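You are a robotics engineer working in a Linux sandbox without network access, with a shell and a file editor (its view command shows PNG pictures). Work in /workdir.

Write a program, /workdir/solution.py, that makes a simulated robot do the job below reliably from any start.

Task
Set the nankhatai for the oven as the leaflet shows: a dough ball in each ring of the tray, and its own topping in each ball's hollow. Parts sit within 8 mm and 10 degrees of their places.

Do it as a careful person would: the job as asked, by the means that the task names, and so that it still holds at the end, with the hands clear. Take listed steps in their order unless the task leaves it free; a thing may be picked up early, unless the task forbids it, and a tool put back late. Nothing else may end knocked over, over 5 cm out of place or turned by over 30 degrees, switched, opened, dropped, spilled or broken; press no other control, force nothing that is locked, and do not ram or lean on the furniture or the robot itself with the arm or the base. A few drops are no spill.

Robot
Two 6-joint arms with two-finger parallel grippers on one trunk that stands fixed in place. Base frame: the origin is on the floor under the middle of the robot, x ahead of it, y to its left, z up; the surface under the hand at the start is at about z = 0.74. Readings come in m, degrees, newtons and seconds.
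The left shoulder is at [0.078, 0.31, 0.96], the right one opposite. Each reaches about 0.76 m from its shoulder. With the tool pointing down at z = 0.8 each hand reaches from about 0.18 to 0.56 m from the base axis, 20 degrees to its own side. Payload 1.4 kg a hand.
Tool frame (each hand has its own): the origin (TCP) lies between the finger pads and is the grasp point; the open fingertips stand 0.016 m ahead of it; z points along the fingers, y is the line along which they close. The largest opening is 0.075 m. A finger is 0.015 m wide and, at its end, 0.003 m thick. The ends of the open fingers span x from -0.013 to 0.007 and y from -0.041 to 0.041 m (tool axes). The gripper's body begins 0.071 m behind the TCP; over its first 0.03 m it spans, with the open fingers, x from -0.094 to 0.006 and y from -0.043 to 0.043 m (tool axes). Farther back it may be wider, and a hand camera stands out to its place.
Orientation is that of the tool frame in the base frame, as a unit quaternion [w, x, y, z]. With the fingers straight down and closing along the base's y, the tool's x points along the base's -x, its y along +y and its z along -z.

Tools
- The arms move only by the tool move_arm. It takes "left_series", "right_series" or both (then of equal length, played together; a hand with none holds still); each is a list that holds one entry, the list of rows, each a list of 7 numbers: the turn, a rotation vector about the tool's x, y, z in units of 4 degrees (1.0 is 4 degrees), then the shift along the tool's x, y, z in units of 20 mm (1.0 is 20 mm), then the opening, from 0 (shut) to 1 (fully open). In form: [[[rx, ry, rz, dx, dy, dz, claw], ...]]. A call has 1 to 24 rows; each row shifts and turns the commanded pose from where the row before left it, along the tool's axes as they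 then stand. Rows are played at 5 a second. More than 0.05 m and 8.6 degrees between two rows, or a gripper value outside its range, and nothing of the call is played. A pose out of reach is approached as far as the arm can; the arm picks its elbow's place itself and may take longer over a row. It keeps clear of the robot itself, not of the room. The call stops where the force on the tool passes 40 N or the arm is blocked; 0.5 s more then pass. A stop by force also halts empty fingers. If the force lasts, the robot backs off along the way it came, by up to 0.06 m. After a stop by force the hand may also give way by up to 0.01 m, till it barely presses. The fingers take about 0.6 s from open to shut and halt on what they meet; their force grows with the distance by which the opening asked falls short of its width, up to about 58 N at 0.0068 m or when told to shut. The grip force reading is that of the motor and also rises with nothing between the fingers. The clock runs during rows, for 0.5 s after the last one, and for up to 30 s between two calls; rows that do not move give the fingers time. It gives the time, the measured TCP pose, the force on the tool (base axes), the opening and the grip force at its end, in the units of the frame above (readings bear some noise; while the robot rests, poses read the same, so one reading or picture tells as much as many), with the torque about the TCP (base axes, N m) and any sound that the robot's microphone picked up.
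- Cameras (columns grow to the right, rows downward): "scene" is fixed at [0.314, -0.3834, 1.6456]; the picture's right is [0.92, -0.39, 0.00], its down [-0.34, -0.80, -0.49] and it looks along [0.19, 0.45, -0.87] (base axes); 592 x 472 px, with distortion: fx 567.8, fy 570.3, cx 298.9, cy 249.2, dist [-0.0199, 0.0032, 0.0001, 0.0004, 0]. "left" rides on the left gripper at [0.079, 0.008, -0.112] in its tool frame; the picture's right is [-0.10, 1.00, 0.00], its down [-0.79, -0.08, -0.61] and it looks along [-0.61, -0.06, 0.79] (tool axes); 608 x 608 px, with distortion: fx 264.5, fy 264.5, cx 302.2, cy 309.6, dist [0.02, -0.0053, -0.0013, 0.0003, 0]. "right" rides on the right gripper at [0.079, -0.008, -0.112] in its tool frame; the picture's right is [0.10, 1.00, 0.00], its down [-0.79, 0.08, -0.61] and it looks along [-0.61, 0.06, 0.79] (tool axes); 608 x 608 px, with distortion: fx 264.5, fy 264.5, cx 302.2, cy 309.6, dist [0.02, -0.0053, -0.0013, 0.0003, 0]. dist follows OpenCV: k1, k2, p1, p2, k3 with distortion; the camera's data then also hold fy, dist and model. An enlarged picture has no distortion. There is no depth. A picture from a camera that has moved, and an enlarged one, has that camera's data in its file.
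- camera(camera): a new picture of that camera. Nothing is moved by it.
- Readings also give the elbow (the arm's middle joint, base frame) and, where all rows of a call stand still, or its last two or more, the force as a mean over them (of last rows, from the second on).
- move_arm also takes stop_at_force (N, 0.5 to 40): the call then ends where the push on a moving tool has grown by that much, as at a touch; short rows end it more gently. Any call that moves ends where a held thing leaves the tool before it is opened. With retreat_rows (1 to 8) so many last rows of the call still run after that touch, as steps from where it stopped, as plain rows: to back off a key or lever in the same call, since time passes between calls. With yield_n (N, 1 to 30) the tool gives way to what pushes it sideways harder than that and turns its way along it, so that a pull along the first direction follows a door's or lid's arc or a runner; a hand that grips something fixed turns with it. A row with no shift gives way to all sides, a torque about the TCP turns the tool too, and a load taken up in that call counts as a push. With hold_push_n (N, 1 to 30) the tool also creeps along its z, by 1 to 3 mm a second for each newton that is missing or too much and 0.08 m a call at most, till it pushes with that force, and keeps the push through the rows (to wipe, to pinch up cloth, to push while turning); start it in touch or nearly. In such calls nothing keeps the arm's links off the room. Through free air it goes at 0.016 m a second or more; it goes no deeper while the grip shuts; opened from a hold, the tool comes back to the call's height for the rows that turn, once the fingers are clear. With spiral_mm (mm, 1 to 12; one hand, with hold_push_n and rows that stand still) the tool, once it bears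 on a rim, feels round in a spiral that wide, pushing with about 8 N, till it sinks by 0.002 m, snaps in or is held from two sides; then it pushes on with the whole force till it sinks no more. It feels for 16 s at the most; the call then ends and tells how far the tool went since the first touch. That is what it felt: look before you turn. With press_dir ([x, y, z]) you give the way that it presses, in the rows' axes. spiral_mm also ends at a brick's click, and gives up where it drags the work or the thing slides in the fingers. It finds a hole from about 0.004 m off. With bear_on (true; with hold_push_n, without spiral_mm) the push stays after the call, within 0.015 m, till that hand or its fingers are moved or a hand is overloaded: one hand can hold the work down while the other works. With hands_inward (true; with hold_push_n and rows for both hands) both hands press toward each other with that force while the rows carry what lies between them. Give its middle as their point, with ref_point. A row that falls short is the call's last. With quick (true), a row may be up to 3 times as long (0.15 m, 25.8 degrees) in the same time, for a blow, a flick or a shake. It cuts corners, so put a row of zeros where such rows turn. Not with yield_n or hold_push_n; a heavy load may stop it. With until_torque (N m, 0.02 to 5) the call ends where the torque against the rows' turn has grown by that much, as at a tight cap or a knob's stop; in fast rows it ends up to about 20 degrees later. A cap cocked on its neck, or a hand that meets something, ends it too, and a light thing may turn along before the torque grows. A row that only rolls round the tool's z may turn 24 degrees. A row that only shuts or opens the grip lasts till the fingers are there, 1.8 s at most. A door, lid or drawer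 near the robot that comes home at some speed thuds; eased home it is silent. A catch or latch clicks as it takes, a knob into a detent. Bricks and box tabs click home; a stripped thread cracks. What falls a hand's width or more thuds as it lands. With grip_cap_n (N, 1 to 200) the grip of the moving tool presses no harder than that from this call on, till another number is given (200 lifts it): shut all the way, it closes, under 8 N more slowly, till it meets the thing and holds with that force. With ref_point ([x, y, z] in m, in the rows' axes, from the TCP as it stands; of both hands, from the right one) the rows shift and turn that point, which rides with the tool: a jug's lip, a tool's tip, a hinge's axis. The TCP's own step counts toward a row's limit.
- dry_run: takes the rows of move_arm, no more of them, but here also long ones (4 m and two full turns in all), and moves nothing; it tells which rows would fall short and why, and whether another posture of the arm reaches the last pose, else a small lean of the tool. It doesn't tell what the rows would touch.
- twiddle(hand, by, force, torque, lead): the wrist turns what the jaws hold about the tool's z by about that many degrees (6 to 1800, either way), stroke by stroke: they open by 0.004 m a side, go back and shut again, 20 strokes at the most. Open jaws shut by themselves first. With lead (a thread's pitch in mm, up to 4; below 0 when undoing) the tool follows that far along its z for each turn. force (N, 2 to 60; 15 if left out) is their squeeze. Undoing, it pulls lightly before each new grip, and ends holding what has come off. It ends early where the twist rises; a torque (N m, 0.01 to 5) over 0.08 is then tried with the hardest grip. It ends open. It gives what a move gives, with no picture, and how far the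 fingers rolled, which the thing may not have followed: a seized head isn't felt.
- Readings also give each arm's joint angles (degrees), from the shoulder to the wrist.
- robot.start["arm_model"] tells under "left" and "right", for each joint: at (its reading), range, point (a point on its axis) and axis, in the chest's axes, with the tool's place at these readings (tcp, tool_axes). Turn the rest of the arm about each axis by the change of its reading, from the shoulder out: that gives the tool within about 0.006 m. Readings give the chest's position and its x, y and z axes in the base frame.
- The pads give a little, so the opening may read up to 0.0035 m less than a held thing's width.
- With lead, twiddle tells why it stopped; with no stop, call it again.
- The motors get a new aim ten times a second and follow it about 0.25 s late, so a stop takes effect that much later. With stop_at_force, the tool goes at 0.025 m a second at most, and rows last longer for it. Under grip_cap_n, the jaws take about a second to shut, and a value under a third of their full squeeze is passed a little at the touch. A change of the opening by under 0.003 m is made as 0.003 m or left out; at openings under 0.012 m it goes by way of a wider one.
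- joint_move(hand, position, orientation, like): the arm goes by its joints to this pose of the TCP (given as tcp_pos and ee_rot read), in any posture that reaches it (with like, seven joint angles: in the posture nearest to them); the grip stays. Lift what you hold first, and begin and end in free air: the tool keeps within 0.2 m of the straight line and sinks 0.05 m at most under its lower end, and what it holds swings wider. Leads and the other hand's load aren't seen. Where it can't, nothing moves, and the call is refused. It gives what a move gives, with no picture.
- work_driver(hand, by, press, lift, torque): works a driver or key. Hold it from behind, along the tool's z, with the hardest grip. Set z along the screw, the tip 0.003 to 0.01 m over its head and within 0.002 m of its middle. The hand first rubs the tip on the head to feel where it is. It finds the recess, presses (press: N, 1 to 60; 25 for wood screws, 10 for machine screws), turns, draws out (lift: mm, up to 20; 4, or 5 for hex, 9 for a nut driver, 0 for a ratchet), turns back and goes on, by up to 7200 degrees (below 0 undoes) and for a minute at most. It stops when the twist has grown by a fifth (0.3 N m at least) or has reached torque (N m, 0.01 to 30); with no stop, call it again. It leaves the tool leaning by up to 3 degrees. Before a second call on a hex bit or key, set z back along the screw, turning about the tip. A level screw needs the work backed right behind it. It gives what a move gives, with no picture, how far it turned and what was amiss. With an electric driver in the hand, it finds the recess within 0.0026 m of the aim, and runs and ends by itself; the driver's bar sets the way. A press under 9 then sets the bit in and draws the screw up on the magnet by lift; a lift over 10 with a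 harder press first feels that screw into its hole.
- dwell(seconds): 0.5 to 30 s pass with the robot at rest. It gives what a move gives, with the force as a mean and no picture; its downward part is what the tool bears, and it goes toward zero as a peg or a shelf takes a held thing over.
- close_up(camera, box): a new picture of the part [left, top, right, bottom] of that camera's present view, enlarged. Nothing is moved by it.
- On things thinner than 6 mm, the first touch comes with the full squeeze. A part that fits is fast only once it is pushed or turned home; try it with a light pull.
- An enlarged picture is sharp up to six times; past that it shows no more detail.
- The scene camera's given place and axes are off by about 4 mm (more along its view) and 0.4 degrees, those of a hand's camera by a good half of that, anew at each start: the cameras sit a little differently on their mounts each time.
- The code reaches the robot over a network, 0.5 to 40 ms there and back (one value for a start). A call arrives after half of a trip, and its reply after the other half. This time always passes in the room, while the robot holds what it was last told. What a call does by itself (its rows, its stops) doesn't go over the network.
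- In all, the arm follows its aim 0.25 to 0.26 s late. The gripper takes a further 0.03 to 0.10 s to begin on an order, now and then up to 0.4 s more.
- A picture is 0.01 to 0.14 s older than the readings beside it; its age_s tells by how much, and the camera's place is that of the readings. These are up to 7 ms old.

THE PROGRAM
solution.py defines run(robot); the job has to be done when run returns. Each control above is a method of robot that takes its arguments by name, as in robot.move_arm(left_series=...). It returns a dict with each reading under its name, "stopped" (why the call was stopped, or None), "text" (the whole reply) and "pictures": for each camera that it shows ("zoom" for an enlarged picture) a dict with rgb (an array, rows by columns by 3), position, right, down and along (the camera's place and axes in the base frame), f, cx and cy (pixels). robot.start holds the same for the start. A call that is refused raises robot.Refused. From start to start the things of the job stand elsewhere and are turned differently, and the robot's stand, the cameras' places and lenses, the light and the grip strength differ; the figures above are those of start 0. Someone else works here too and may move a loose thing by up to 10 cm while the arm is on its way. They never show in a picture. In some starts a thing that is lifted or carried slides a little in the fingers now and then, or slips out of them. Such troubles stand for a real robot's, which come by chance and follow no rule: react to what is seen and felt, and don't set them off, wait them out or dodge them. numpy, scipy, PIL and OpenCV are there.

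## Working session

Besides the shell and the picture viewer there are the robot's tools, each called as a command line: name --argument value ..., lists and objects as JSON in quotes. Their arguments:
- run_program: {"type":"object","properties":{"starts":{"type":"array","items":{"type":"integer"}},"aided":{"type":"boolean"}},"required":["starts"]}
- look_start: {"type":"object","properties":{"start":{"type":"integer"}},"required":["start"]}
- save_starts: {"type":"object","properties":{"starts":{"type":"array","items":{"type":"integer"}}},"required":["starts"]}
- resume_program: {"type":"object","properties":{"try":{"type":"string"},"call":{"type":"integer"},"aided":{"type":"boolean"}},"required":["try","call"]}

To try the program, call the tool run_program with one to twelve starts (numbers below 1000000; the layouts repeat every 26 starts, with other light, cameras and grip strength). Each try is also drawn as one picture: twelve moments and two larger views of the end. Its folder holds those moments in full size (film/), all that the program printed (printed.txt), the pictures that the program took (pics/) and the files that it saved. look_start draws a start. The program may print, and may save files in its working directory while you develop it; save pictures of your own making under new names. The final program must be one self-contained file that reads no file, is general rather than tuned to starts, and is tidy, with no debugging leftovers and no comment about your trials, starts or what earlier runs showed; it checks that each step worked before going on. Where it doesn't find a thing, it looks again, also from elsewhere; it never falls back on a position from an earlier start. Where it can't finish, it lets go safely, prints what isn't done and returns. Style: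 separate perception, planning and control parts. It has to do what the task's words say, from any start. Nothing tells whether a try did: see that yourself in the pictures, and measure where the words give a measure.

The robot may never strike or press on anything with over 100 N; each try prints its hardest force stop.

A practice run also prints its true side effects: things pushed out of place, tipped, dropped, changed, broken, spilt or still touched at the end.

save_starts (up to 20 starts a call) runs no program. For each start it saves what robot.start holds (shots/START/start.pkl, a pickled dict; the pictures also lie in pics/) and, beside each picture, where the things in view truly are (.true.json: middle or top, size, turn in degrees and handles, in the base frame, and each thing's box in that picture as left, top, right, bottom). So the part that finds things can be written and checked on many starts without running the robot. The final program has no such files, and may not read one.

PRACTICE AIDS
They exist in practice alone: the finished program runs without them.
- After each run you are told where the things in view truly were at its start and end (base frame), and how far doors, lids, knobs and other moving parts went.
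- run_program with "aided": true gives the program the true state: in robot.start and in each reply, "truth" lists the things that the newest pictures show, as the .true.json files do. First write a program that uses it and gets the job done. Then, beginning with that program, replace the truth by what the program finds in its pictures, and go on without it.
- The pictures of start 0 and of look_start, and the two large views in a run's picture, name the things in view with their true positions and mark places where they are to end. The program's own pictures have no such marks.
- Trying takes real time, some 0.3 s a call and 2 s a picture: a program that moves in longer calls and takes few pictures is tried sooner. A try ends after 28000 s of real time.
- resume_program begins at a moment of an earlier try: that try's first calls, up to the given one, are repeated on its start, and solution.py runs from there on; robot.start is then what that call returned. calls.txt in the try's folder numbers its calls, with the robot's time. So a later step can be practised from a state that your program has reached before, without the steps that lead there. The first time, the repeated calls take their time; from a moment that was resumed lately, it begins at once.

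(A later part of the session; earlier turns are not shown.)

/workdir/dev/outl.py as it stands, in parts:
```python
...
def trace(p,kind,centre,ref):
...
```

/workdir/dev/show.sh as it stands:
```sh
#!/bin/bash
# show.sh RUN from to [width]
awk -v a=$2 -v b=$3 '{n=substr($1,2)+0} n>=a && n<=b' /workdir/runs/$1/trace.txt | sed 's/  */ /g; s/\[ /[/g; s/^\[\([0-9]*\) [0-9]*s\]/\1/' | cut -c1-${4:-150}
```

run_program --starts '[6,1,3,11,7,19,23,13,14,8]' --aided true

```text
start 6: the program ran to its end; ended at 1695 s after 900 calls; force stops 0; side effects: none; picture: runs/026_start6/film.png
truly, at the start (base frame, m): lined oven tray middle [0.54, 0.125, 0.746], turned -90.0 degrees; cardamom dough ball middle [0.54, 0.384, 0.756], turned -131.0 degrees; whole almond middle [0.518, -0.049, 0.752], turned 20.0 degrees; cardamom dough ball middle [0.609, 0.346, 0.756], turned -90.0 degrees; whole almond middle [0.575, -0.1, 0.752], turned 93.0 degrees; cardamom dough ball middle [0.461, 0.494, 0.756], turned -90.0 degrees; whole almond middle [0.595, -0.211, 0.752], turned -1.0 degrees; rose dough ball middle [0.52, 0.525, 0.756], turned -7.0 degrees; candied cherry middle [0.431, -0.051, 0.755], turned -140.0 degrees; rose dough ball middle [0.534, 0.455, 0.756], turned -127.0 degrees; candied cherry middle [0.494, -0.157, 0.755], turned 55.0 degrees; rose dough ball middle [0.609, 0.42, 0.756], turned -90.0 degrees; candied cherry middle [0.421, -0.204, 0.755], turned 30.0 degrees; cocoa dough ball middle [0.622, 0.482, 0.756], turned -7.0 degrees; pistachio kernel middle [0.563, -0.21, 0.753], turned -87.0 degrees; cocoa dough ball middle [0.43, 0.334, 0.756], turned -32.0 degrees
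truly, at the end (base frame, m): lined oven tray middle [0.54, 0.125, 0.746], turned -90.0 degrees; cardamom dough ball middle [0.606, 0.04, 0.752], turned 126.0 degrees; whole almond middle [0.611, 0.123, 0.762], turned -94.0 degrees; cardamom dough ball middle [0.609, 0.125, 0.752], turned -107.0 degrees; whole almond middle [0.605, 0.212, 0.762], turned -92.0 degrees; cardamom dough ball middle [0.608, 0.21, 0.752], turned 15.0 degrees; whole almond middle [0.607, 0.04, 0.762], turned -91.0 degrees; rose dough ball middle [0.538, 0.211, 0.752], turned 94.0 degrees; candied cherry middle [0.536, 0.212, 0.764], turned 116.0 degrees; rose dough ball middle [0.538, 0.126, 0.752], turned -158.0 degrees; candied cherry middle [0.541, 0.04, 0.764], turned 131.0 degrees; rose dough ball middle [0.54, 0.039, 0.752], turned -151.0 degrees; candied cherry middle [0.539, 0.126, 0.764], turned 60.0 degrees; cocoa dough ball middle [0.473, 0.126, 0.752], turned -36.0 degrees; pistachio kernel middle [0.473, 0.039, 0.762], turned -94.0 degrees; cocoa dough ball middle [0.471, 0.212, 0.752], turned 133.0 degrees
the left arm was stopped: it fell short of its aim
all parts are in place

start 1: the program ran to its end; ended at 4101 s after 2034 calls; force stops 0; side effects: none; picture: runs/026_start1/film.png
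truly, at the start (base frame, m): lined oven tray middle [0.532, 0.087, 0.746], turned -90.0 degrees; cardamom dough ball middle [0.538, 0.388, 0.756], turned -93.0 degrees; whole almond middle [0.627, -0.129, 0.746], turned -72.0 degrees; cardamom dough ball middle [0.609, 0.311, 0.756], turned -93.0 degrees; whole almond middle [0.462, -0.116, 0.752], turned 84.0 degrees; cardamom dough ball middle [0.468, 0.465, 0.756], turned -93.0 degrees; whole almond middle [0.423, -0.157, 0.744], turned 96.0 degrees; rose dough ball middle [0.462, 0.283, 0.756], turned -165.0 degrees; candied cherry middle [0.437, -0.192, 0.755], turned -11.0 degrees; rose dough ball middle [0.542, 0.462, 0.756], turned -93.0 degrees; candied cherry middle [0.435, -0.239, 0.755], turned 5.0 degrees; rose dough ball middle [0.626, 0.394, 0.756], turned -87.0 degrees; candied cherry middle [0.511, -0.276, 0.755], turned 30.0 degrees; cocoa dough ball middle [0.615, 0.459, 0.756], turned -93.0 degrees; pistachio kernel middle [0.465, -0.295, 0.753], turned -55.0 degrees; cocoa dough ball middle [0.439, 0.404, 0.756], turned 19.0 degrees
truly, at the end (base frame, m): lined oven tray middle [0.467, 0.063, 0.746], turned -90.0 degrees; cardamom dough ball middle [0.536, 0.063, 0.752], turned 105.0 degrees; whole almond middle [0.33, -0.152, 0.744], turned 19.0 degrees; cardamom dough ball middle [0.536, -0.022, 0.752], turned -107.0 degrees; whole almond middle [0.535, -0.022, 0.762], turned -90.0 degrees; cardamom dough ball middle [0.534, 0.149, 0.752], turned 27.0 degrees; whole almond middle [0.534, 0.149, 0.762], turned -89.0 degrees; rose dough ball middle [0.467, 0.148, 0.752], turned 16.0 degrees; candied cherry middle [0.466, 0.062, 0.764], turned 170.0 degrees; rose dough ball middle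 [0.465, 0.063, 0.752], turned -4.0 degrees; candied cherry middle [0.469, 0.149, 0.764], turned 36.0 degrees; rose dough ball middle [0.467, -0.024, 0.752], turned -113.0 degrees; candied cherry middle [0.466, -0.02, 0.764], turned 21.0 degrees; cocoa dough ball middle [0.4, -0.023, 0.752], turned -138.0 degrees; pistachio kernel middle [0.403, -0.02, 0.762], turned -85.0 degrees; cocoa dough ball middle [0.398, 0.149, 0.752], turned -161.0 degrees
t arm was stopped: it fell short of its aim
the left arm was stopped: it fell short of its aim
the left arm was stopped: it fell short of its aim
the left arm was stopped: it fell short of its aim
the left arm was stopped: it fell short of its aim
the left arm was stopped: it fell short of its aim
the left arm was stopped: it fell short of its aim
the left arm was stopped: it fell short of its aim
the left arm was stopped: it fell short of its aim
the left arm was stopped: it fell short of its aim
the left arm was stopped: it fell short of its aim
the left arm was stopped: it fell short of its aim
the left arm was stopped: it fell short of its aim
the left arm was stopped: it fell short of its aim
the left arm was stopped: it fell short of its aim
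the left arm was stopped: it fell short of its aim
the left arm was stopped: it fell short of its aim
the left arm was stopped: it fell short of its aim
the left arm was stopped: it fell short of its aim
the left arm was stopped: it fell short of its aim
the left arm was stopped: it fell short of its aim
the left arm was stopped: it fell short of its aim
the left arm was stopped: it fell short of its aim
the left arm was stopped: it fell short of its aim
the left arm was stopped: it fell short of its aim
the left arm was stopped: it fell short of its aim
the left arm was stopped: it fell short of its aim
the left arm was stopped: it fell short of its aim
the left arm was stopped: it fell short of its aim
the left arm was stopped: it fell short of its aim
the left arm was stopped: it fell short of its aim
the left arm was stopped: it fell short of its aim
the left arm was stopped: it fell short of its aim
the left arm was stopped: it fell short of its aim
the left arm was stopped: it fell short of its aim
the left arm was stopped: it fell short of its aim
the left arm was stopped: it fell short of its aim
the left arm was stopped: it fell short of its aim
the left arm was stopped: it fell short of its aim
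the left arm was stopped: it fell short of its aim
the left arm was stopped: it fell short of its aim
the left arm was stopped: it fell short of its aim
the left arm was stopped: it fell short of its aim
the left arm was stopped: it fell short of its aim
the left arm was stopped: it fell short of its aim
the left arm was stopped: it fell short of its aim
the left arm was stopped: it fell short of its aim
the left arm was stopped: it fell short of its aim
the left arm was stopped: it fell short of its aim
dev cap

start 3: the program ran to its end; ended at 2478 s after 1341 calls; force stops 0; side effects: none; picture: runs/026_start3/film.png
truly, at the start (base frame, m): lined oven tray middle [0.547, 0.12, 0.746], turned -89.0 degrees; cardamom dough ball middle [0.535, 0.421, 0.756], turned -90.0 degrees; whole almond middle [0.507, -0.142, 0.752], turned 55.0 degrees; cardamom dough ball middle [0.593, 0.333, 0.756], turned 11.0 degrees; whole almond middle [0.594, -0.152, 0.752], turned 146.0 degrees; cardamom dough ball middle [0.473, 0.51, 0.756], turned 2.0 degrees; whole almond middle [0.61, -0.113, 0.752], turned 166.0 degrees; rose dough ball middle [0.471, 0.341, 0.756], turned 69.0 degrees; candied cherry middle [0.431, -0.204, 0.755], turned 36.0 degrees; rose dough ball middle [0.535, 0.495, 0.756], turned -90.0 degrees; candied cherry middle [0.528, -0.069, 0.755], turned -11.0 degrees; rose dough ball middle [0.631, 0.408, 0.756], turned -108.0 degrees; candied cherry middle [0.437, -0.255, 0.747], turned 160.0 degrees; cocoa dough ball middle [0.623, 0.497, 0.756], turned -40.0 degrees; cocoa dough ball middle [0.415, 0.413, 0.755], turned 135.0 degrees; pistachio kernel middle [0.638, -0.069, 0.745], turned -118.0 degrees
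truly, at the end (base frame, m): lined oven tray middle [0.547, 0.12, 0.746], turned -89.0 degrees; cardamom dough ball middle [0.615, 0.121, 0.752], turned -123.0 degrees; whole almond middle [0.613, 0.205, 0.762], turned -91.0 degrees; cardamom dough ball middle [0.615, 0.036, 0.752], turned 42.0 degrees; whole almond middle [0.615, 0.12, 0.762], turned -90.0 degrees; cardamom dough ball middle [0.614, 0.206, 0.752], turned 105.0 degrees; whole almond middle [0.616, 0.036, 0.762], turned -89.0 degrees; rose dough ball middle [0.546, 0.204, 0.752], turned -124.0 degrees; candied cherry middle [0.547, 0.032, 0.764], turned 82.0 degrees; rose dough ball middle [0.546, 0.12, 0.752], turned 1.0 degrees; candied cherry middle [0.546, 0.203, 0.764], turned 20.0 degrees; rose dough ball middle [0.549, 0.033, 0.752], turned -156.0 degrees; candied cherry middle [0.545, 0.12, 0.764], turned 131.0 degrees; cocoa dough ball middle [0.479, 0.12, 0.752], turned -10.0 degrees; pistachio kernel middle [0.478, 0.032, 0.762], turned -90.0 degrees; cocoa dough ball middle [0.479, 0.033, 0.752], turned -20.0 degrees
the left arm was stopped: it fell short of its aim
the left arm was stopped: it fell short of its aim
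the left arm was stopped: it fell short of its aim
the left arm was stopped: it fell short of its aim
all parts are in place

start 11: the program ran to its end; ended at 1891 s after 984 calls; force stops 0; side effects: none; picture: runs/026_start11/film.png
truly, at the start (base frame, m): lined oven tray middle [0.516, 0.183, 0.746], turned -91.0 degrees; cardamom dough ball middle [0.531, 0.461, 0.756], turned -90.0 degrees; whole almond middle [0.45, -0.024, 0.752], turned 110.0 degrees; cardamom dough ball middle [0.608, 0.422, 0.756], turned 18.0 degrees; whole almond middle [0.562, -0.148, 0.752], turned -84.0 degrees; cardamom dough ball middle [0.437, 0.525, 0.756], turned -114.0 degrees; whole almond middle [0.517, -0.116, 0.752], turned 27.0 degrees; rose dough ball middle [0.457, 0.386, 0.756], turned -90.0 degrees; candied cherry middle [0.493, 0.006, 0.747], turned -127.0 degrees; rose dough ball middle [0.53, 0.535, 0.756], turned -90.0 degrees; candied cherry middle [0.574, 0.019, 0.747], turned 46.0 degrees; rose dough ball middle [0.622, 0.492, 0.756], turned -86.0 degrees; candied cherry middle [0.398, -0.098, 0.747], turned 16.0 degrees; cocoa dough ball middle [0.633, 0.556, 0.756], turned -97.0 degrees; pistachio kernel middle [0.606, -0.17, 0.753], turned 130.0 degrees; cocoa dough ball middle [0.457, 0.46, 0.756], turned -90.0 degrees
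truly, at the end (base frame, m): lined oven tray middle [0.516, 0.183, 0.746], turned -91.0 degrees; cardamom dough ball middle [0.584, 0.184, 0.752], turned -121.0 degrees; whole almond middle [0.584, 0.267, 0.762], turned -90.0 degrees; cardamom dough ball middle [0.582, 0.098, 0.752], turned -29.0 degrees; whole almond middle [0.582, 0.098, 0.762], turned -90.0 degrees; cardamom dough ball middle [0.585, 0.267, 0.752], turned -8.0 degrees; whole almond middle [0.584, 0.185, 0.762], turned -90.0 degrees; rose dough ball middle [0.517, 0.268, 0.752], turned 88.0 degrees; candied cherry middle [0.52, 0.266, 0.764], turned -38.0 degrees; rose dough ball middle [0.516, 0.182, 0.752], turned -133.0 degrees; candied cherry middle [0.514, 0.098, 0.764], turned 75.0 degrees; rose dough ball middle [0.516, 0.097, 0.752], turned -129.0 degrees; candied cherry middle [0.517, 0.182, 0.764], turned -19.0 degrees; cocoa dough ball middle [0.446, 0.099, 0.752], turned -174.0 degrees; pistachio kernel middle [0.447, 0.101, 0.762], turned -91.0 degrees; cocoa dough ball middle [0.446, 0.269, 0.752], turned 75.0 degrees
the right arm was stopped: it fell short of its aim
all parts are in place

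start 7: the program ran to its end; ended at 1690 s after 915 calls; force stops 0; side effects: none; picture: runs/026_start7/film.png
truly, at the start (base frame, m): lined oven tray middle [0.55, 0.078, 0.746], turned -178.0 degrees; cardamom dough ball middle [0.481, 0.433, 0.756], turned 158.0 degrees; whole almond middle [0.569, -0.255, 0.752], turned 116.0 degrees; cardamom dough ball middle [0.586, 0.288, 0.756], turned -54.0 degrees; whole almond middle [0.619, -0.249, 0.752], turned -131.0 degrees; cardamom dough ball middle [0.653, 0.284, 0.756], turned -95.0 degrees; whole almond middle [0.593, -0.116, 0.752], turned 56.0 degrees; rose dough ball middle [0.427, 0.308, 0.755], turned 176.0 degrees; candied cherry middle [0.5, -0.151, 0.755], turned 118.0 degrees; rose dough ball middle [0.553, 0.443, 0.756], turned -93.0 degrees; candied cherry middle [0.507, -0.302, 0.755], turned 165.0 degrees; rose dough ball middle [0.596, 0.356, 0.756], turned -114.0 degrees; candied cherry middle [0.652, -0.19, 0.747], turned -63.0 degrees; cocoa dough ball middle [0.627, 0.439, 0.756], turned -93.0 degrees; pistachio kernel middle [0.405, -0.294, 0.746], turned 61.0 degrees; cocoa dough ball middle [0.506, 0.332, 0.756], turned -5.0 degrees
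truly, at the end (base frame, m): lined oven tray middle [0.551, 0.079, 0.746], turned -178.0 degrees; cardamom dough ball middle [0.467, 0.009, 0.752], turned 98.0 degrees; whole almond middle [0.469, 0.008, 0.762], turned -178.0 degrees; cardamom dough ball middle [0.553, 0.009, 0.752], turned -114.0 degrees; whole almond middle [0.638, 0.013, 0.762], turned 179.0 degrees; cardamom dough ball middle [0.639, 0.014, 0.752], turned -151.0 degrees; whole almond middle [0.551, 0.008, 0.762], turned -173.0 degrees; rose dough ball middle [0.466, 0.076, 0.752], turned -107.0 degrees; candied cherry middle [0.55, 0.082, 0.764], turned 105.0 degrees; rose dough ball middle [0.551, 0.078, 0.752], turned -134.0 degrees; candied cherry middle [0.639, 0.08, 0.764], turned 3.0 degrees; rose dough ball middle [0.638, 0.08, 0.752], turned -140.0 degrees; candied cherry middle [0.462, 0.075, 0.764], turned 128.0 degrees; cocoa dough ball middle [0.635, 0.149, 0.752], turned -120.0 degrees; pistachio kernel middle [0.551, 0.146, 0.762], turned -178.0 degrees; cocoa dough ball middle [0.464, 0.141, 0.752], turned 130.0 degrees
all parts are in place

start 19: the program ran to its end; ended at 2924 s after 1534 calls; force stops 0; side effects: none; picture: runs/026_start19/film.png
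truly, at the start (base frame, m): lined oven tray middle [0.54, 0.075, 0.746], turned -90.0 degrees; cardamom dough ball middle [0.487, 0.379, 0.756], turned 160.0 degrees; whole almond middle [0.44, -0.323, 0.744], turned 2.0 degrees; cardamom dough ball middle [0.594, 0.275, 0.756], turned -77.0 degrees; whole almond middle [0.625, -0.277, 0.749], turned -149.0 degrees; cardamom dough ball middle [0.467, 0.478, 0.756], turned 71.0 degrees; whole almond middle [0.463, -0.124, 0.752], turned 1.0 degrees; rose dough ball middle [0.423, 0.283, 0.756], turned -118.0 degrees; candied cherry middle [0.47, -0.217, 0.755], turned -21.0 degrees; rose dough ball middle [0.535, 0.444, 0.756], turned -90.0 degrees; candied cherry middle [0.511, -0.259, 0.755], turned -170.0 degrees; rose dough ball middle [0.582, 0.346, 0.756], turned 52.0 degrees; candied cherry middle [0.612, -0.187, 0.755], turned -2.0 degrees; cocoa dough ball middle [0.648, 0.432, 0.756], turned -104.0 degrees; cocoa dough ball middle [0.416, 0.369, 0.755], turned -175.0 degrees; pistachio kernel middle [0.609, -0.097, 0.748], turned -54.0 degrees
truly, at the end (base frame, m): lined oven tray middle [0.54, 0.075, 0.746], turned -90.0 degrees; cardamom dough ball middle [0.609, 0.075, 0.752], turned 115.0 degrees; whole almond middle [0.611, 0.159, 0.762], turned -92.0 degrees; cardamom dough ball middle [0.608, -0.01, 0.752], turned -177.0 degrees; whole almond middle [0.61, 0.075, 0.762], turned -92.0 degrees; cardamom dough ball middle [0.608, 0.16, 0.752], turned 87.0 degrees; whole almond middle [0.608, -0.012, 0.762], turned -91.0 degrees; rose dough ball middle [0.54, 0.161, 0.752], turned -179.0 degrees; candied cherry middle [0.54, 0.16, 0.764], turned 9.0 degrees; rose dough ball middle [0.541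, 0.074, 0.752], turned -2.0 degrees; candied cherry middle [0.542, 0.073, 0.764], turned -110.0 degrees; rose dough ball middle [0.539, -0.01, 0.752], turned 22.0 degrees; candied cherry middle [0.54, -0.01, 0.764], turned -16.0 degrees; cocoa dough ball middle [0.473, -0.009, 0.752], turned -161.0 degrees; pistachio kernel middle [0.477, 0.076, 0.762], turned -85.0 degrees; cocoa dough ball middle [0.471, 0.161, 0.752], turned -86.0 degrees
the left arm was stopped: it fell short of its aim
all parts are in place

start 23: the program ran to its end; ended at 4177 s after 2083 calls; force stops 3, the hardest at 40 N; side effects: bt top2 is still touched; picture: runs/026_start23/film.png
truly, at the start (base frame, m): lined oven tray middle [0.553, 0.228, 0.746], turned -92.0 degrees; cardamom dough ball middle [0.519, 0.54, 0.756], turned -82.0 degrees; whole almond middle [0.62, -0.002, 0.744], turned 110.0 degrees; cardamom dough ball middle [0.615, 0.461, 0.756], turned -88.0 degrees; whole almond middle [0.491, -0.067, 0.752], turned -52.0 degrees; cardamom dough ball middle [0.414, 0.626, 0.754], turned 99.0 degrees; whole almond middle [0.422, 0.049, 0.744], turned 23.0 degrees; rose dough ball middle [0.448, 0.424, 0.756], turned -74.0 degrees; candied cherry middle [0.49, -0.142, 0.755], turned 104.0 degrees; rose dough ball middle [0.544, 0.619, 0.756], turned 92.0 degrees; candied cherry middle [0.539, -0.041, 0.755], turned 159.0 degrees; rose dough ball middle [0.6, 0.526, 0.756], turned 5.0 degrees; candied cherry middle [0.513, 0.055, 0.747], turned -93.0 degrees; cocoa dough ball middle [0.478, 0.608, 0.756], turned 73.0 degrees; pistachio kernel middle [0.421, -0.04, 0.749], turned 16.0 degrees; cocoa dough ball middle [0.42, 0.485, 0.755],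 turned -164.0 degrees
truly, at the end (base frame, m): lined oven tray middle [0.553, 0.228, 0.746], turned -92.0 degrees; cardamom dough ball middle [0.62, 0.227, 0.752], turned -93.0 degrees; whole almond middle [0.622, 0.31, 0.762], turned -92.0 degrees; cardamom dough ball middle [0.617, 0.142, 0.752], turned -118.0 degrees; whole almond middle [0.621, 0.227, 0.762], turned -93.0 degrees; cardamom dough ball middle [0.623, 0.312, 0.752], turned -39.0 degrees; whole almond middle [0.326, -0.128, 0.801], turned -80.0 degrees; rose dough ball middle [0.555, 0.315, 0.752], turned -136.0 degrees; candied cherry middle [0.556, 0.315, 0.764], turned 145.0 degrees; rose dough ball middle [0.549, 0.142, 0.752], turned 47.0 degrees; candied cherry middle [0.557, 0.231, 0.764], turned 172.0 degrees; rose dough ball middle [0.554, 0.228, 0.752], turned -13.0 degrees; candied cherry middle [0.549, 0.143, 0.764], turned -38.0 degrees; cocoa dough ball middle [0.488, 0.315, 0.752], turned 54.0 degrees; pistachio kernel middle [0.489, 0.315, 0.762], turned -91.0 degrees; cocoa dough ball middle [0.484, 0.23, 0.752], turned 95.0 degrees
 of its aim
the right arm was stopped: it fell short of its aim
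the right arm was stopped: it fell short of its aim
the left arm was stopped: it fell short of its aim
the left arm was stopped: it fell short of its aim
the left arm was stopped: it fell short of its aim
the left arm was stopped: it fell short of its aim
the left arm was stopped: it fell short of its aim
the left arm was stopped: it fell short of its aim
the right arm was stopped: it fell short of its aim
the right arm was stopped: it fell short of its aim
the right arm was stopped: it fell short of its aim
the right arm was stopped: it fell short of its aim
the right arm was stopped: it fell short of its aim
the right arm was stopped: it fell short of its aim
the right arm was stopped: it fell short of its aim
the right arm was stopped: it fell short of its aim
the right arm was stopped: it fell short of its aim
the right arm was stopped: it fell short of its aim
the right arm was stopped: it fell short of its aim
the right arm was stopped: it fell short of its aim
the right arm was stopped: it fell short of its aim
the right arm was stopped: it fell short of its aim
the right arm was stopped: it fell short of its aim
the right arm was stopped: it fell short of its aim
the right arm was stopped: it fell short of its aim
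the right arm was stopped: it fell short of its aim
the left arm was stopped: it fell short of its aim
the left arm was stopped: it fell short of its aim
the left arm was stopped: it fell short of its aim
the left arm was stopped: it fell short of its aim
the left arm was stopped: it fell short of its aim
the left arm was stopped: it fell short of its aim
the left arm was stopped: it fell short of its aim
the left arm was stopped: it fell short of its aim
the right arm was stopped: it fell short of its aim
the right arm was stopped: it fell short of its aim
the right arm was stopped: it fell short of its aim
the right arm was stopped: it fell short of its aim
the right arm was stopped: it fell short of its aim
the right arm was stopped: it fell short of its aim
the right arm was stopped: it fell short of its aim
the right arm was stopped: it fell short of its aim
the right arm was stopped: it fell short of its aim
the right arm was stopped: it fell short of its aim
the right arm was stopped: it fell short of its aim
the right arm was stopped: it fell short of its aim
the left arm was stopped: it fell short of its aim
the left arm was stopped: it fell short of its aim
dev cap

start 13: the program ran to its end; ended at 2665 s after 1399 calls; force stops 0; side effects: none; picture: runs/026_start13/film.png
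truly, at the start (base frame, m): lined oven tray middle [0.52, 0.221, 0.746], turned -90.0 degrees; cardamom dough ball middle [0.548, 0.52, 0.756], turned -84.0 degrees; whole almond middle [0.462, -0.066, 0.752], turned 9.0 degrees; cardamom dough ball middle [0.629, 0.454, 0.756], turned -84.0 degrees; whole almond middle [0.433, -0.003, 0.752], turned 99.0 degrees; cardamom dough ball middle [0.529, 0.595, 0.756], turned -115.0 degrees; whole almond middle [0.604, -0.016, 0.752], turned -132.0 degrees; rose dough ball middle [0.444, 0.435, 0.756], turned -154.0 degrees; candied cherry middle [0.539, -0.124, 0.755], turned -167.0 degrees; rose dough ball middle [0.429, 0.524, 0.756], turned -4.0 degrees; candied cherry middle [0.5, -0.105, 0.755], turned -78.0 degrees; rose dough ball middle [0.622, 0.528, 0.756], turned -84.0 degrees; candied cherry middle [0.558, -0.048, 0.755], turned 143.0 degrees; cocoa dough ball middle [0.615, 0.601, 0.756], turned -84.0 degrees; pistachio kernel middle [0.372, -0.125, 0.745], turned 86.0 degrees; cocoa dough ball middle [0.491, 0.52, 0.756], turned 8.0 degrees
truly, at the end (base frame, m): lined oven tray middle [0.52, 0.221, 0.746], turned -90.0 degrees; cardamom dough ball middle [0.588, 0.22, 0.752], turned -99.0 degrees; whole almond middle [0.588, 0.22, 0.762], turned -90.0 degrees; cardamom dough ball middle [0.587, 0.134, 0.752], turned -128.0 degrees; whole almond middle [0.588, 0.306, 0.762], turned -90.0 degrees; cardamom dough ball middle [0.589, 0.306, 0.752], turned -145.0 degrees; whole almond middle [0.587, 0.135, 0.762], turned -88.0 degrees; rose dough ball middle [0.52, 0.221, 0.752], turned 25.0 degrees; candied cherry middle [0.519, 0.138, 0.764], turned -107.0 degrees; rose dough ball middle [0.52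, 0.306, 0.752], turned -114.0 degrees; candied cherry middle [0.521, 0.223, 0.764], turned -49.0 degrees; rose dough ball middle [0.518, 0.136, 0.752], turned -127.0 degrees; candied cherry middle [0.519, 0.307, 0.764], turned -157.0 degrees; cocoa dough ball middle [0.452, 0.136, 0.752], turned -101.0 degrees; pistachio kernel middle [0.452, 0.135, 0.762], turned -91.0 degrees; cocoa dough ball middle [0.452, 0.306, 0.752], turned -24.0 degrees
the left arm was stopped: it fell short of its aim
the left arm was stopped: it fell short of its aim
the left arm was stopped: it fell short of its aim
not in place: 1 pistachio

start 14: the program ran to its end; ended at 3887 s after 1845 calls; force stops 0; side effects: none; picture: runs/026_start14/film.png
truly, at the start (base frame, m): lined oven tray middle [0.54, 0.125, 0.746], turned -90.0 degrees; cardamom dough ball middle [0.553, 0.413, 0.756], turned -79.0 degrees; whole almond middle [0.433, -0.092, 0.752], turned 159.0 degrees; cardamom dough ball middle [0.63, 0.446, 0.756], turned 110.0 degrees; whole almond middle [0.605, -0.128, 0.752], turned -158.0 degrees; cardamom dough ball middle [0.421, 0.527, 0.756], turned 133.0 degrees; whole almond middle [0.413, -0.264, 0.744], turned 119.0 degrees; rose dough ball middle [0.425, 0.352, 0.756], turned 40.0 degrees; candied cherry middle [0.459, -0.153, 0.755], turned -49.0 degrees; rose dough ball middle [0.493, 0.522, 0.756], turned 169.0 degrees; candied cherry middle [0.441, -0.212, 0.755], turned 117.0 degrees; rose dough ball middle [0.492, 0.405, 0.756], turned -7.0 degrees; candied cherry middle [0.639, -0.204, 0.748], turned -59.0 degrees; cocoa dough ball middle [0.593, 0.511, 0.756], turned 96.0 degrees; pistachio kernel middle [0.562, -0.168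, 0.753], turned 92.0 degrees; cocoa dough ball middle [0.43, 0.42, 0.756], turned -15.0 degrees
truly, at the end (base frame, m): lined oven tray middle [0.494, -0.014, 0.746], turned -82.0 degrees; cardamom dough ball middle [0.561, -0.004, 0.752], turned -116.0 degrees; whole almond middle [0.56, -0.005, 0.762], turned -84.0 degrees; cardamom dough ball middle [0.572, -0.087, 0.752], turned 75.0 degrees; whole almond middle [0.572, -0.089, 0.762], turned -82.0 degrees; cardamom dough ball middle [0.549, 0.08, 0.752], turned 88.0 degrees; whole almond middle [0.548, 0.079, 0.762], turned -78.0 degrees; rose dough ball middle [0.494, -0.014, 0.752], turned -63.0 degrees; candied cherry middle [0.465, -0.266, 0.755], turned -37.0 degrees; rose dough ball middle [0.506, -0.098, 0.752], turned 79.0 degrees; candied cherry middle [0.301, 0.327, 0.748], turned -126.0 degrees; rose dough ball middle [0.484, 0.07, 0.752], turned 46.0 degrees; candied cherry middle [0.506, -0.098, 0.764], turned -58.0 degrees; cocoa dough ball middle [0.425, -0.024, 0.752], turned 74.0 degrees; pistachio kernel middle [0.569, -0.259, 0.753], turned 105.0 degrees; cocoa dough ball middle [0.415, 0.061, 0.752], turned 141.0 degrees
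t arm was stopped: it fell short of its aim
the left arm was stopped: it fell short of its aim
the left arm was stopped: it fell short of its aim
the left arm was stopped: it fell short of its aim
the left arm was stopped: it fell short of its aim
the left arm was stopped: it fell short of its aim
the left arm was stopped: it fell short of its aim
the left arm was stopped: it fell short of its aim
the left arm was stopped: it fell short of its aim
the left arm was stopped: it fell short of its aim
the left arm was stopped: it fell short of its aim
the left arm was stopped: it fell short of its aim
the left arm was stopped: it fell short of its aim
the left arm was stopped: it fell short of its aim
the left arm was stopped: it fell short of its aim
the left arm was stopped: it fell short of its aim
the left arm was stopped: it fell short of its aim
the left arm was stopped: it fell short of its aim
the left arm was stopped: it fell short of its aim
the left arm was stopped: it fell short of its aim
the left arm was stopped: it fell short of its aim
the left arm was stopped: it fell short of its aim
the left arm was stopped: it fell short of its aim
the left arm was stopped: it fell short of its aim
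the left arm was stopped: it fell short of its aim
the left arm was stopped: it fell short of its aim
the left arm was stopped: it fell short of its aim
the left arm was stopped: it fell short of its aim
the left arm was stopped: it fell short of its aim
the left arm was stopped: it fell short of its aim
the left arm was stopped: it fell short of its aim
the left arm was stopped: it fell short of its aim
the left arm was stopped: it fell short of its aim
the left arm was stopped: it fell short of its aim
the left arm was stopped: it fell short of its aim
the left arm was stopped: it fell short of its aim
the left arm was stopped: it fell short of its aim
the left arm was stopped: it fell short of its aim
the left arm was stopped: it fell short of its aim
the left arm was stopped: it fell short of its aim
the left arm was stopped: it fell short of its aim
the left arm was stopped: it fell short of its aim
the left arm was stopped: it fell short of its aim
the left arm was stopped: it fell short of its aim
the left arm was stopped: it fell short of its aim
the left arm was stopped: it fell short of its aim
the left arm was stopped: it fell short of its aim
the left arm was stopped: it fell short of its aim
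the left arm was stopped: it fell short of its aim
dev cap

start 8: the program ran to its end; ended at 3652 s after 1803 calls; force stops 3, the hardest at 40 N; side effects: none; picture: runs/026_start8/film.png
truly, at the start (base frame, m): lined oven tray middle [0.54, 0.125, 0.746], turned -90.0 degrees; cardamom dough ball middle [0.536, 0.421, 0.756], turned -88.0 degrees; cardamom dough ball middle [0.629, 0.326, 0.756], turned -98.0 degrees; whole almond middle [0.538, -0.162, 0.752], turned 155.0 degrees; cardamom dough ball middle [0.413, 0.489, 0.755], turned -31.0 degrees; whole almond middle [0.616, -0.127, 0.752], turned 72.0 degrees; rose dough ball middle [0.465, 0.344, 0.756], turned -88.0 degrees; candied cherry middle [0.483, -0.194, 0.755], turned 2.0 degrees; rose dough ball middle [0.539, 0.527, 0.756], turned 68.0 degrees; candied cherry middle [0.415, -0.13, 0.747], turned 49.0 degrees; rose dough ball middle [0.61, 0.424, 0.756], turned -88.0 degrees; candied cherry middle [0.615, -0.044, 0.749], turned 2.0 degrees; cocoa dough ball middle [0.629, 0.516, 0.756], turned 159.0 degrees; pistachio kernel middle [0.548, -0.252, 0.745], turned -1.0 degrees; cocoa dough ball middle [0.455, 0.399, 0.756], turned -172.0 degrees; pistachio kernel middle [0.421, -0.218, 0.745], turned -104.0 degrees
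truly, at the end (base frame, m): lined oven tray middle [0.54, 0.125, 0.746], turned -90.0 degrees; cardamom dough ball middle [0.608, 0.123, 0.752], turned -131.0 degrees; whole almond middle [0.61, 0.123, 0.762], turned -92.0 degrees; cardamom dough ball middle [0.609, 0.039, 0.752], turned -145.0 degrees; whole almond middle [0.608, 0.209, 0.762], turned -92.0 degrees; cardamom dough ball middle [0.608, 0.21, 0.752], turned -133.0 degrees; whole almond middle [0.611, 0.039, 0.762], turned -91.0 degrees; rose dough ball middle [0.539, 0.208, 0.752], turned 62.0 degrees; candied cherry middle [0.538, 0.043, 0.764], turned 45.0 degrees; rose dough ball middle [0.541, 0.125, 0.752], turned 156.0 degrees; candied cherry middle [0.538, 0.126, 0.764], turned 33.0 degrees; rose dough ball middle [0.539, 0.041, 0.752], turned -131.0 degrees; candied cherry middle [0.536, 0.209, 0.764], turned -164.0 degrees; cocoa dough ball middle [0.47, 0.127, 0.752], turned 145.0 degrees; pistachio kernel middle [0.359, -0.216, 0.745], turned -1.0 degrees; cocoa dough ball middle [0.47, 0.209, 0.752], turned -22.0 degrees
t arm was stopped: it fell short of its aim
the left arm was stopped: it fell short of its aim
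the left arm was stopped: it fell short of its aim
the left arm was stopped: it fell short of its aim
the left arm was stopped: it fell short of its aim
the left arm was stopped: it fell short of its aim
the left arm was stopped: it fell short of its aim
the left arm was stopped: it fell short of its aim
the left arm was stopped: it fell short of its aim
the left arm was stopped: it fell short of its aim
the left arm was stopped: stopped in row 5 (left hand): the force on the tool passed its limit at 40 N (the readings are from after the stop); the commanded pose is now the measured one
the left arm was stopped: it fell short of its aim
the left arm was stopped: it fell short of its aim
the left arm was stopped: it fell short of its aim
the left arm was stopped: it fell short of its aim
the left arm was stopped: it fell short of its aim
the left arm was stopped: it fell short of its aim
the left arm was stopped: it fell short of its aim
the left arm was stopped: it fell short of its aim
the left arm was stopped: it fell short of its aim
the left arm was stopped: it fell short of its aim
the left arm was stopped: it fell short of its aim
the left arm was stopped: it fell short of its aim
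the left arm was stopped: it fell short of its aim
the left arm was stopped: it fell short of its aim
the left arm was stopped: it fell short of its aim
the left arm was stopped: it fell short of its aim
the left arm was stopped: it fell short of its aim
the left arm was stopped: it fell short of its aim
the left arm was stopped: it fell short of its aim
the left arm was stopped: it fell short of its aim
the left arm was stopped: it fell short of its aim
the left arm was stopped: it fell short of its aim
the left arm was stopped: it fell short of its aim
the left arm was stopped: it fell short of its aim
the left arm was stopped: it fell short of its aim
the left arm was stopped: it fell short of its aim
the left arm was stopped: it fell short of its aim
the left arm was stopped: it fell short of its aim
the left arm was stopped: it fell short of its aim
the left arm was stopped: it fell short of its aim
the left arm was stopped: it fell short of its aim
the left arm was stopped: it fell short of its aim
the left arm was stopped: it fell short of its aim
the left arm was stopped: it fell short of its aim
the left arm was stopped: it fell short of its aim
not in place: 1 pistachio
```

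```bash
cd /workdir; python - <<'E'
import re,glob
for r in ('026_start6','026_start3','026_start11','026_start19','026_start1'):
    t=open(f'runs/{r}/trace.txt').read()
    m=re.findall(r'\[(\d+) \d+s\] STOPPED fell short (.*?)\n(?=\[\d+ \d+s)',t,re.S)
    print(r,len(m))
    for n,x in m[:4]: print('  ',n,re.sub(r'\s+',' ',x))
E
```

```text
026_start6 1
   62 left from [ 31.4 48.1 71.9 72.4 84.7 -11.9] at [ 12.8 64.3 27.1 72.3 83.9 2.5] aims [[ 30.1 49.6 69.0 72.1 84.3 -10.7] [ 20.5 56.6 48.4 70.7 84.1 -3.3] [ 12.7 62.4 31.4 69.5 83.9 2.9]] [ 12.7 62.4 31.4 69.5 83.9 2.9]
026_start3 4
   976 left from [-30.9 48.7 112.2 49.8 57.6 43.7] at [-10.2 24.3 127.7 11.7 91.0 18.1] aims [[-30.1 46.4 113.5 47.2 59.7 43.3] [-22.1 34.7 118.4 36.0 72.2 33.2] [-12.6 25.3 125.6 17.4 87.2 21.0] [-10.1 23.5 127.9 11.3 91.1 17.8]] [-10.1 23.5 127.9 11.3 91.1 17.8]
   1085 left from [ 12.5 29.2 122.5 -13.9 97.3 12.6] at [-37.8 11.6 113.5 56.3 91.9 -3.3] aims [[ 10.4 30.8 120.5 -14.8 98.5 11.9] [ -8.2 23.2 119.0 10.4 95.7 6.3] [-30.5 14.0 117.3 40.8 92.4 -0.3] [-37.8 10.9 116.7 50.8 91.4 -2.5]] [-37.8 10.9 116.7 50.8 91.4 -2.5]
   1096 left from [ 26.5 62.7 52.9 51.6 101.6 1.4] at [ 18.4 63.3 51.4 75.8 50.2 -96.5] aims [[ 25.3 64.9 49.8 51.0 102.0 -1.5] [ 22.1 66.3 46.4 63.2 84.5 -35.8] [ 18.0 67.8 45.4 75.2 61.8 -80.2] [ 16.3 69.1 45.7 77.7 52.5 -98.4]] [ 16.3 69.1 45.7 77.7 52.5 -98.4]
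   1336 left from [ 27.9 63.9 49.8 65.3 75.7 -40.3] at [ 38.1 67.9 37.1 60.0 86.2 -30.3] aims [[ 29.7 65.6 46.0 64.8 78.0 -38.2] [ 36.3 69.3 35.4 62.9 84.7 -31.7] [ 38.2 70.4 32.3 62.4 86.6 -29.9] [ 38.2 70.4 32.3 62.4 86.6 -29.9]] [ 38.2 70.4 32.3 62.4 86.6 -29.9]
026_start11 1
   270 right from [ -4.7 5.0 122.4 53.6 90.8 1.9] at [ 55.6 78.0 33.7 18.5 85.1 -16.3] aims [[ -3.4 6.6 121.1 52.6 90.5 1.1] [ 19.1 32.6 90.2 38.4 88.4 -5.7] [ 47.6 65.6 51.1 20.5 85.9 -14.4]] [ 56.2 75.4 39.3 15.2 85.2 -17.0]
026_start19 1
   1262 left from [-17.0 47.1 114.4 37.4 130.4 -61.9] at [-39.1 33.2 115.1 18.4 85.2 -17.7] aims [[-17.4 45.8 116.3 34.8 127.9 -59.0] [-26.2 37.1 114.3 31.3 110.3 -41.8] [-36.8 32.8 114.8 20.6 89.6 -21.5]] [-39.0 32.0 115.0 17.9 85.1 -17.2]
026_start1 141
   491 left from [-40.4 4.0 121.7 49.4 90.7 -5.1] at [ 63.1 63.2 51.0 60.0 96.7 -87.9] aims [[-39.1 5.5 120.3 49.7 91.0 -6.5] [ -1.3 27.3 94.5 53.6 93.2 -36.9] [ 49.4 56.4 59.9 58.7 96.2 -77.6]] [ 68.6 67.4 46.8 60.7 97.3 -93.0]
   492 left from [ 63.1 63.2 51.0 60.0 96.7 -87.9] at [ 62.4 68.4 36.4 69.5 96.9 -92.6] aims [[ 61.6 68.2 37.2 69.0 97.0 -92.2] [ 65.5 71.2 32.4 70.3 97.3 -96.1] [ 68.6 66.0 47.5 60.2 97.3 -92.6]] [ 68.6 66.0 47.5 60.2 97.3 -92.6]
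   503 left from [-39.6 5.0 120.4 49.4 91.8 -5.2] at [ 64.0 62.4 55.4 56.7 95.1 -92.6] aims [[-38.7 6.4 119.5 49.5 91.7 -6.9] [ -1.3 26.8 96.0 52.0 93.1 -38.2] [ 48.9 54.0 64.6 55.3 94.9 -80.2]] [ 67.8 64.3 52.7 56.5 95.6 -96.1]
   504 left from [ 64.0 62.4 55.4 56.7 95.1 -92.6] at [ 64.0 62.6 54.4 57.2 95.1 -92.6] aims [[ 62.4 65.9 42.7 65.3 95.2 -97.5] [ 65.0 66.4 41.8 64.5 95.5 -98.9] [ 67.8 62.9 53.4 56.0 95.5 -95.6] [ 67.8 62.9 53.4 56.0 95.5 -95.6] [ 67.8 62.9 53.4 56.0 95.5 -95.6]] [ 67.8 62.9 53.4 56.0 95.5 -95.6]
```

```bash
cd /workdir; cat > dev/t_short.py <<'E'
import re,glob,sys,collections
import numpy as np
for r in sys.argv[1:]:
    t=open(f'/workdir/runs/{r}/trace.txt').read()
    m=re.findall(r'\[(\d+) \d+s\] STOPPED fell short (\w+) (.*?)\n(?=\[\d+ \d+s)',t,re.S)
    g=collections.defaultdict(list)
    for n,side,x in m:
        v=np.array(re.findall(r'-?\d+\.\d',x),float).reshape(-1,6);at,aim=v[1],v[-1];j=abs(at-aim).argmax()
        g[side,int(j),int(round(at[0]/10))*10].append((int(n),at,aim))
    print(r,len(m))
    for k,v in sorted(g.items(),key=lambda kv:-len(kv[1]))[:6]: print('  ',k,len(v),[x[0] for x in v[:4]],v[0][1],v[0][2])
E
python dev/t_short.py 026_start1 026_start23 026_start14 026_start8 026_start13; grep -n "" runs/026_start1/calls.txt | sed -n 489,495p
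```

```text
026_start1 141
   ('left', 3, 60) 11 [1092, 1093, 1155, 1156] [ 63.2  66.1  50.3  59.8  95.2 -91.1] [ 65.7  64.6  47.1  63.3  95.1 -94.2]
   ('left', 2, 60) 10 [492, 582, 651, 652] [ 62.4  68.4  36.4  69.5  96.9 -92.6] [ 68.6  66.   47.5  60.2  97.3 -92.6]
   ('left', 3, 30) 10 [1344, 1356, 1416, 1449] [30.8 49.3 77.7 41.3 75.3 92.6] [ 25.6  50.9  61.8  61.2  76.5 105.8]
   ('left', 0, 60) 8 [491, 503, 504, 542] [ 63.1  63.2  51.   60.   96.7 -87.9] [ 68.6  67.4  46.8  60.7  97.3 -93. ]
   ('left', 3, 50) 8 [1268, 1392, 1396, 1400] [ 51.6  49.2  60.1  70.6 107.3 -87.5] [ 49.5  44.7  56.1  80.8 106.6 -87. ]
   ('left', 3, -20) 7 [1248, 1504, 1507, 1536] [-19.2  40.2  54.7  65.9  81.8  35.5] [-22.6  41.3  42.7  78.3  80.9  35.7]
026_start23 218
   ('left', 2, 60) 15 [370, 598, 613, 627] [63.2 69.5 49.4 12.  92.4  7.7] [68.9 74.4 43.4 10.5 92.7  8.3]
   ('left', 1, -10) 12 [1134, 1146, 1157, 1168] [-10.6  34.8  98.5  37.   84.8   3.3] [-39.1   5.2 118.1  59.   91.    1.9]
   ('left', 0, 60) 9 [382, 426, 445, 533] [62.  71.  47.3 11.  86.9  6.6] [67.4 73.7 45.7  8.  86.5  7. ]
   ('left', 3, 10) 9 [1073, 1228, 1309, 1434] [ 9.4 67.1 42.3 60.1 96.  97.4] [ 9.5 67.2 43.1 64.8 95.4 97.8]
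   ('left', 3, 60) 8 [371, 383, 427, 446] [62.9 73.2 39.5 21.3 91.3  6.7] [68.9 73.  44.1 10.5 92.7  8.3]
   ('left', 3, -30) 8 [1000, 1279, 1282, 1556] [-32.6  52.6  71.   46.1  87.6  76.7] [-32.   55.2  66.2  52.3  89.3  77.3]
026_start14 86
   ('left', 2, 30) 18 [537, 553, 577, 586] [ 27.5  37.5  69.3  74.2 110.1 -68.3] [ 38.3  46.9  48.9  81.3 112.  -88.6]
   ('left', 2, 40) 10 [528, 611, 618, 621] [ 42.6  68.9  45.9  56.5  70.2 -62.9] [ 42.9  74.7  36.   60.5  60.7 -67.7]
   ('left', 1, -40) 7 [508, 556, 683, 712] [-41.8   8.  113.2  59.6  87.9  -5.4] [-35.7  15.  110.   57.4  89.8  -2.1]
   ('left', 2, 10) 7 [543, 571, 572, 580] [  9.6  50.2  63.3  62.8 117.8 -82.8] [ 11.   61.9  42.6  73.4 115.6 -82.7]
   ('left', 2, 20) 7 [598, 599, 626, 759] [22.4 58.9 56.1 43.2 86.3 31.6] [23.3 78.9 25.6 57.3 83.9 32. ]
   ('left', 2, 50) 4 [529, 637, 917, 925] [ 45.2  69.3  47.3  52.   56.7 -68.2] [ 42.5  74.7  36.7  60.   60.7 -67.3]
026_start8 133
   ('left', 0, 60) 44 [820, 833, 881, 882] [ 60.3  70.4  41.   48.6 130.4  59.3] [ 68.7  75.3  37.   46.  134.3  64.4]
   ('left', 3, -30) 15 [1376, 1388, 1400, 1411] [-32.6   9.7 120.9  50.   91.5   5.8] [-33.4   5.4 115.9  60.3  90.5   2.5]
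   ('left', 2, 60) 12 [832, 869, 933, 1373] [ 60.6  69.4  45.7  45.5 130.   58.9] [ 68.8  75.1  37.4  46.  133.4  64. ]
   ('left', 2, 70) 9 [1561, 1604, 1605, 1615] [ 65.7  66.9  45.7  42.8 130.8  56.5] [ 74.8  74.1  34.7  51.  130.6  65.5]
   ('left', 2, -10) 5 [899, 1430, 1659, 1665] [-13.3  41.9  56.4  63.4 100.4 -14.4] [-12.8  43.8  51.   66.6  99.5 -13.8]
   ('left', 3, 20) 5 [1490, 1546, 1668, 1762] [ 18.4  27.8  64.7  78.   87.5 -98.5] [ 21.7  28.   52.7  90.9  85.5 -98.4]
026_start13 4
   ('left', 0, 60) 1 [589] [61.6 69.3 45.6 29.1 93.6  1.3] [66.9 74.6 41.4 26.1 93.8  1.4]
   ('left', 2, 20) 1 [758] [19.2 71.5 33.5 81.8 96.8 79.1] [20.3 70.2 38.  78.6 96.  80. ]
   ('left', 1, -50) 1 [943] [-54.2  40.3  64.6  73.4  80.6  37.8] [-56.7  36.9  67.3  73.7  78.2  36.8]
   ('left', 2, -20) 1 [1115] [-21.7  51.2  44.7  63.7  97.1 -21.2] [-20.4  56.7  36.4  67.6  97.3 -21.5]
489:489 935.9 s move_arm
490:490 941.3 s move_arm
491:491 943.3 s move_arm
492:492 944.2 s move_arm
493:493 945.5 s move_arm
494:494 950.9 s move_arm
495:495 954.2 s move_arm
```

```bash
cd /workdir; sed -i 's/^awk -v a=\$2 -v b=\$3 .{n=substr(\$1,2)+0} n>=a && n<=b./awk -v a=$2 -v b=$3 '"'"'$2 ~ \/s]$\/ {n=substr($1,2)+0; if (n>=a \&\& n<=b) print}'"'"'/' dev/show.sh; cat dev/show.sh; dev/show.sh 026_start1 440 530 170
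```

```text
#!/bin/bash
# show.sh RUN from to [width]
awk -v a=$2 -v b=$3 '$2 ~ /s]$/ {n=substr($1,2)+0; if (n>=a && n<=b) print}' /workdir/runs/$1/trace.txt | sed 's/  */ /g; s/\[ /[/g; s/^\[\([0-9]*\) [0-9]*s\]/\1/' | cut -c1-${4:-150}
440 hold [0.0 -0.0 -0.0] [0.0 0.0 0.0] ok w13.2/5.0N t14 | err [0.1 -0.7 -0.6] true t15 dyaw -0
445 hold [0.0 -0.0 0.0] [-0.0 -0.0 -0.0] ok w13.2/4.8N t1 | err [1.3 0.5 -0.7] true t1 dyaw -0
446 settle True calls 1 miss [0.1 -1.0 0.2] rot [-0.7 -0.2 0.1] elbow 60 F [-4.7, -0.5, 0.3]
447 opening 20.8 -> 21.1 calls 1 0.9s grip 0.0
455 inspect almond [536.3 -27.7 762.5] t0 yaw-90 8,25 | err [0.4 -1.2 0.5] true t0 dyaw 1 PLACE off [-0.9 -1.9 -0.0] turn 0.6 ring 2
460 inspect almond [630.2 -133.0 746.5] t69 yaw-72 31 | err [2.4 0.6 0.5] true t72 dyaw -0 
460 PLAN almond right w23.4 gap4.5 y18 p30 r9 r0.68 -> ring None [330.0 -150.0 746.7] t50 yaw15 y105 p48 r-2 drop 0.8 risk 2.73 1.4s
462 remeasure almond [-0.8 -0.2 0.3] ok | err [1.6 0.5 0.8] true t72 dyaw -0
467 settle True calls 5 miss [0.4 -0.8 -0.8] rot [-0.3 -0.3 0.0] elbow 59 F [-6.2, -0.6, 0.5]
468 opening 21.9 -> 23.0 calls 1 0.9s grip 2.8
469 hold [0.0 0.0 0.0] [0.0 0.0 0.0] BAD,BAD w23.0/2.8N t69 | err [2.7 0.1 0.7] true t72 dyaw -0
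473 hold [-0.8 0.1 0.0] [-0.1 0.1 0.2] ok w23.0/2.6N t115 | err [0.2 -1.1 0.8] true t118 dyaw -0
476 hold [-0.1 -0.0 -0.1] [-0.1 -0.0 -0.0] ok w23.0/3.2N t51 | err [-0.1 -0.6 -1.2] true t54 dyaw 0
478 settle True calls 2 miss [-0.7 -0.8 -0.9] rot [-0.1 0.1 0.2] elbow 131 F [-2.2, 0.0, 0.0]
479 opening 30.4 -> 30.0 calls 1 0.9s grip 0.1
488 inspect almond [332.3 -157.1 744.5] t0 yaw19 3,27 | err [1.5 -0.9 0.5] true t0 dyaw -0 
488 PLAN almond left w13.8 gap9.0 y-161 p-9 r-0 r0.37 -> ring 1 [537.1 57.9 762.5] t0 yaw-90 y90 p-9 r-0 drop 2.7 risk 0.55 0.7s
491 STOPPED fell short left from [-40.4 4.0 121.7 49.4 90.7 -5.1] at [63.1 63.2 51.0 60.0 96.7 -87.9] aims [[-39.1 5.5 120.3 49.7 91.0 -6.5]
492 STOPPED fell short left from [63.1 63.2 51.0 60.0 96.7 -87.9] at [62.4 68.4 36.4 69.5 96.9 -92.6] aims [[61.6 68.2 37.2 69.0 97.0 -92.2]
493 TRANSFER FAILED
500 inspect almond [331.7 -157.1 744.5] t0 yaw19 11 | err [1.0 -0.8 0.5] true t0 dyaw -0 
500 PLAN almond left w13.8 gap6.0 y-164 p-8 r1 r0.35 -> ring 1 [537.1 57.9 762.5] t0 yaw-90 y87 p-8 r1 drop 2.0 risk 0.53 0.8s
503 STOPPED fell short left from [-39.6 5.0 120.4 49.4 91.8 -5.2] at [64.0 62.4 55.4 56.7 95.1 -92.6] aims [[-38.7 6.4 119.5 49.5 91.7 -6.9]
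504 STOPPED fell short left from [64.0 62.4 55.4 56.7 95.1 -92.6] at [64.0 62.6 54.4 57.2 95.1 -92.6] aims [[62.4 65.9 42.7 65.3 95.2 -97.5]
505 TRANSFER FAILED
```

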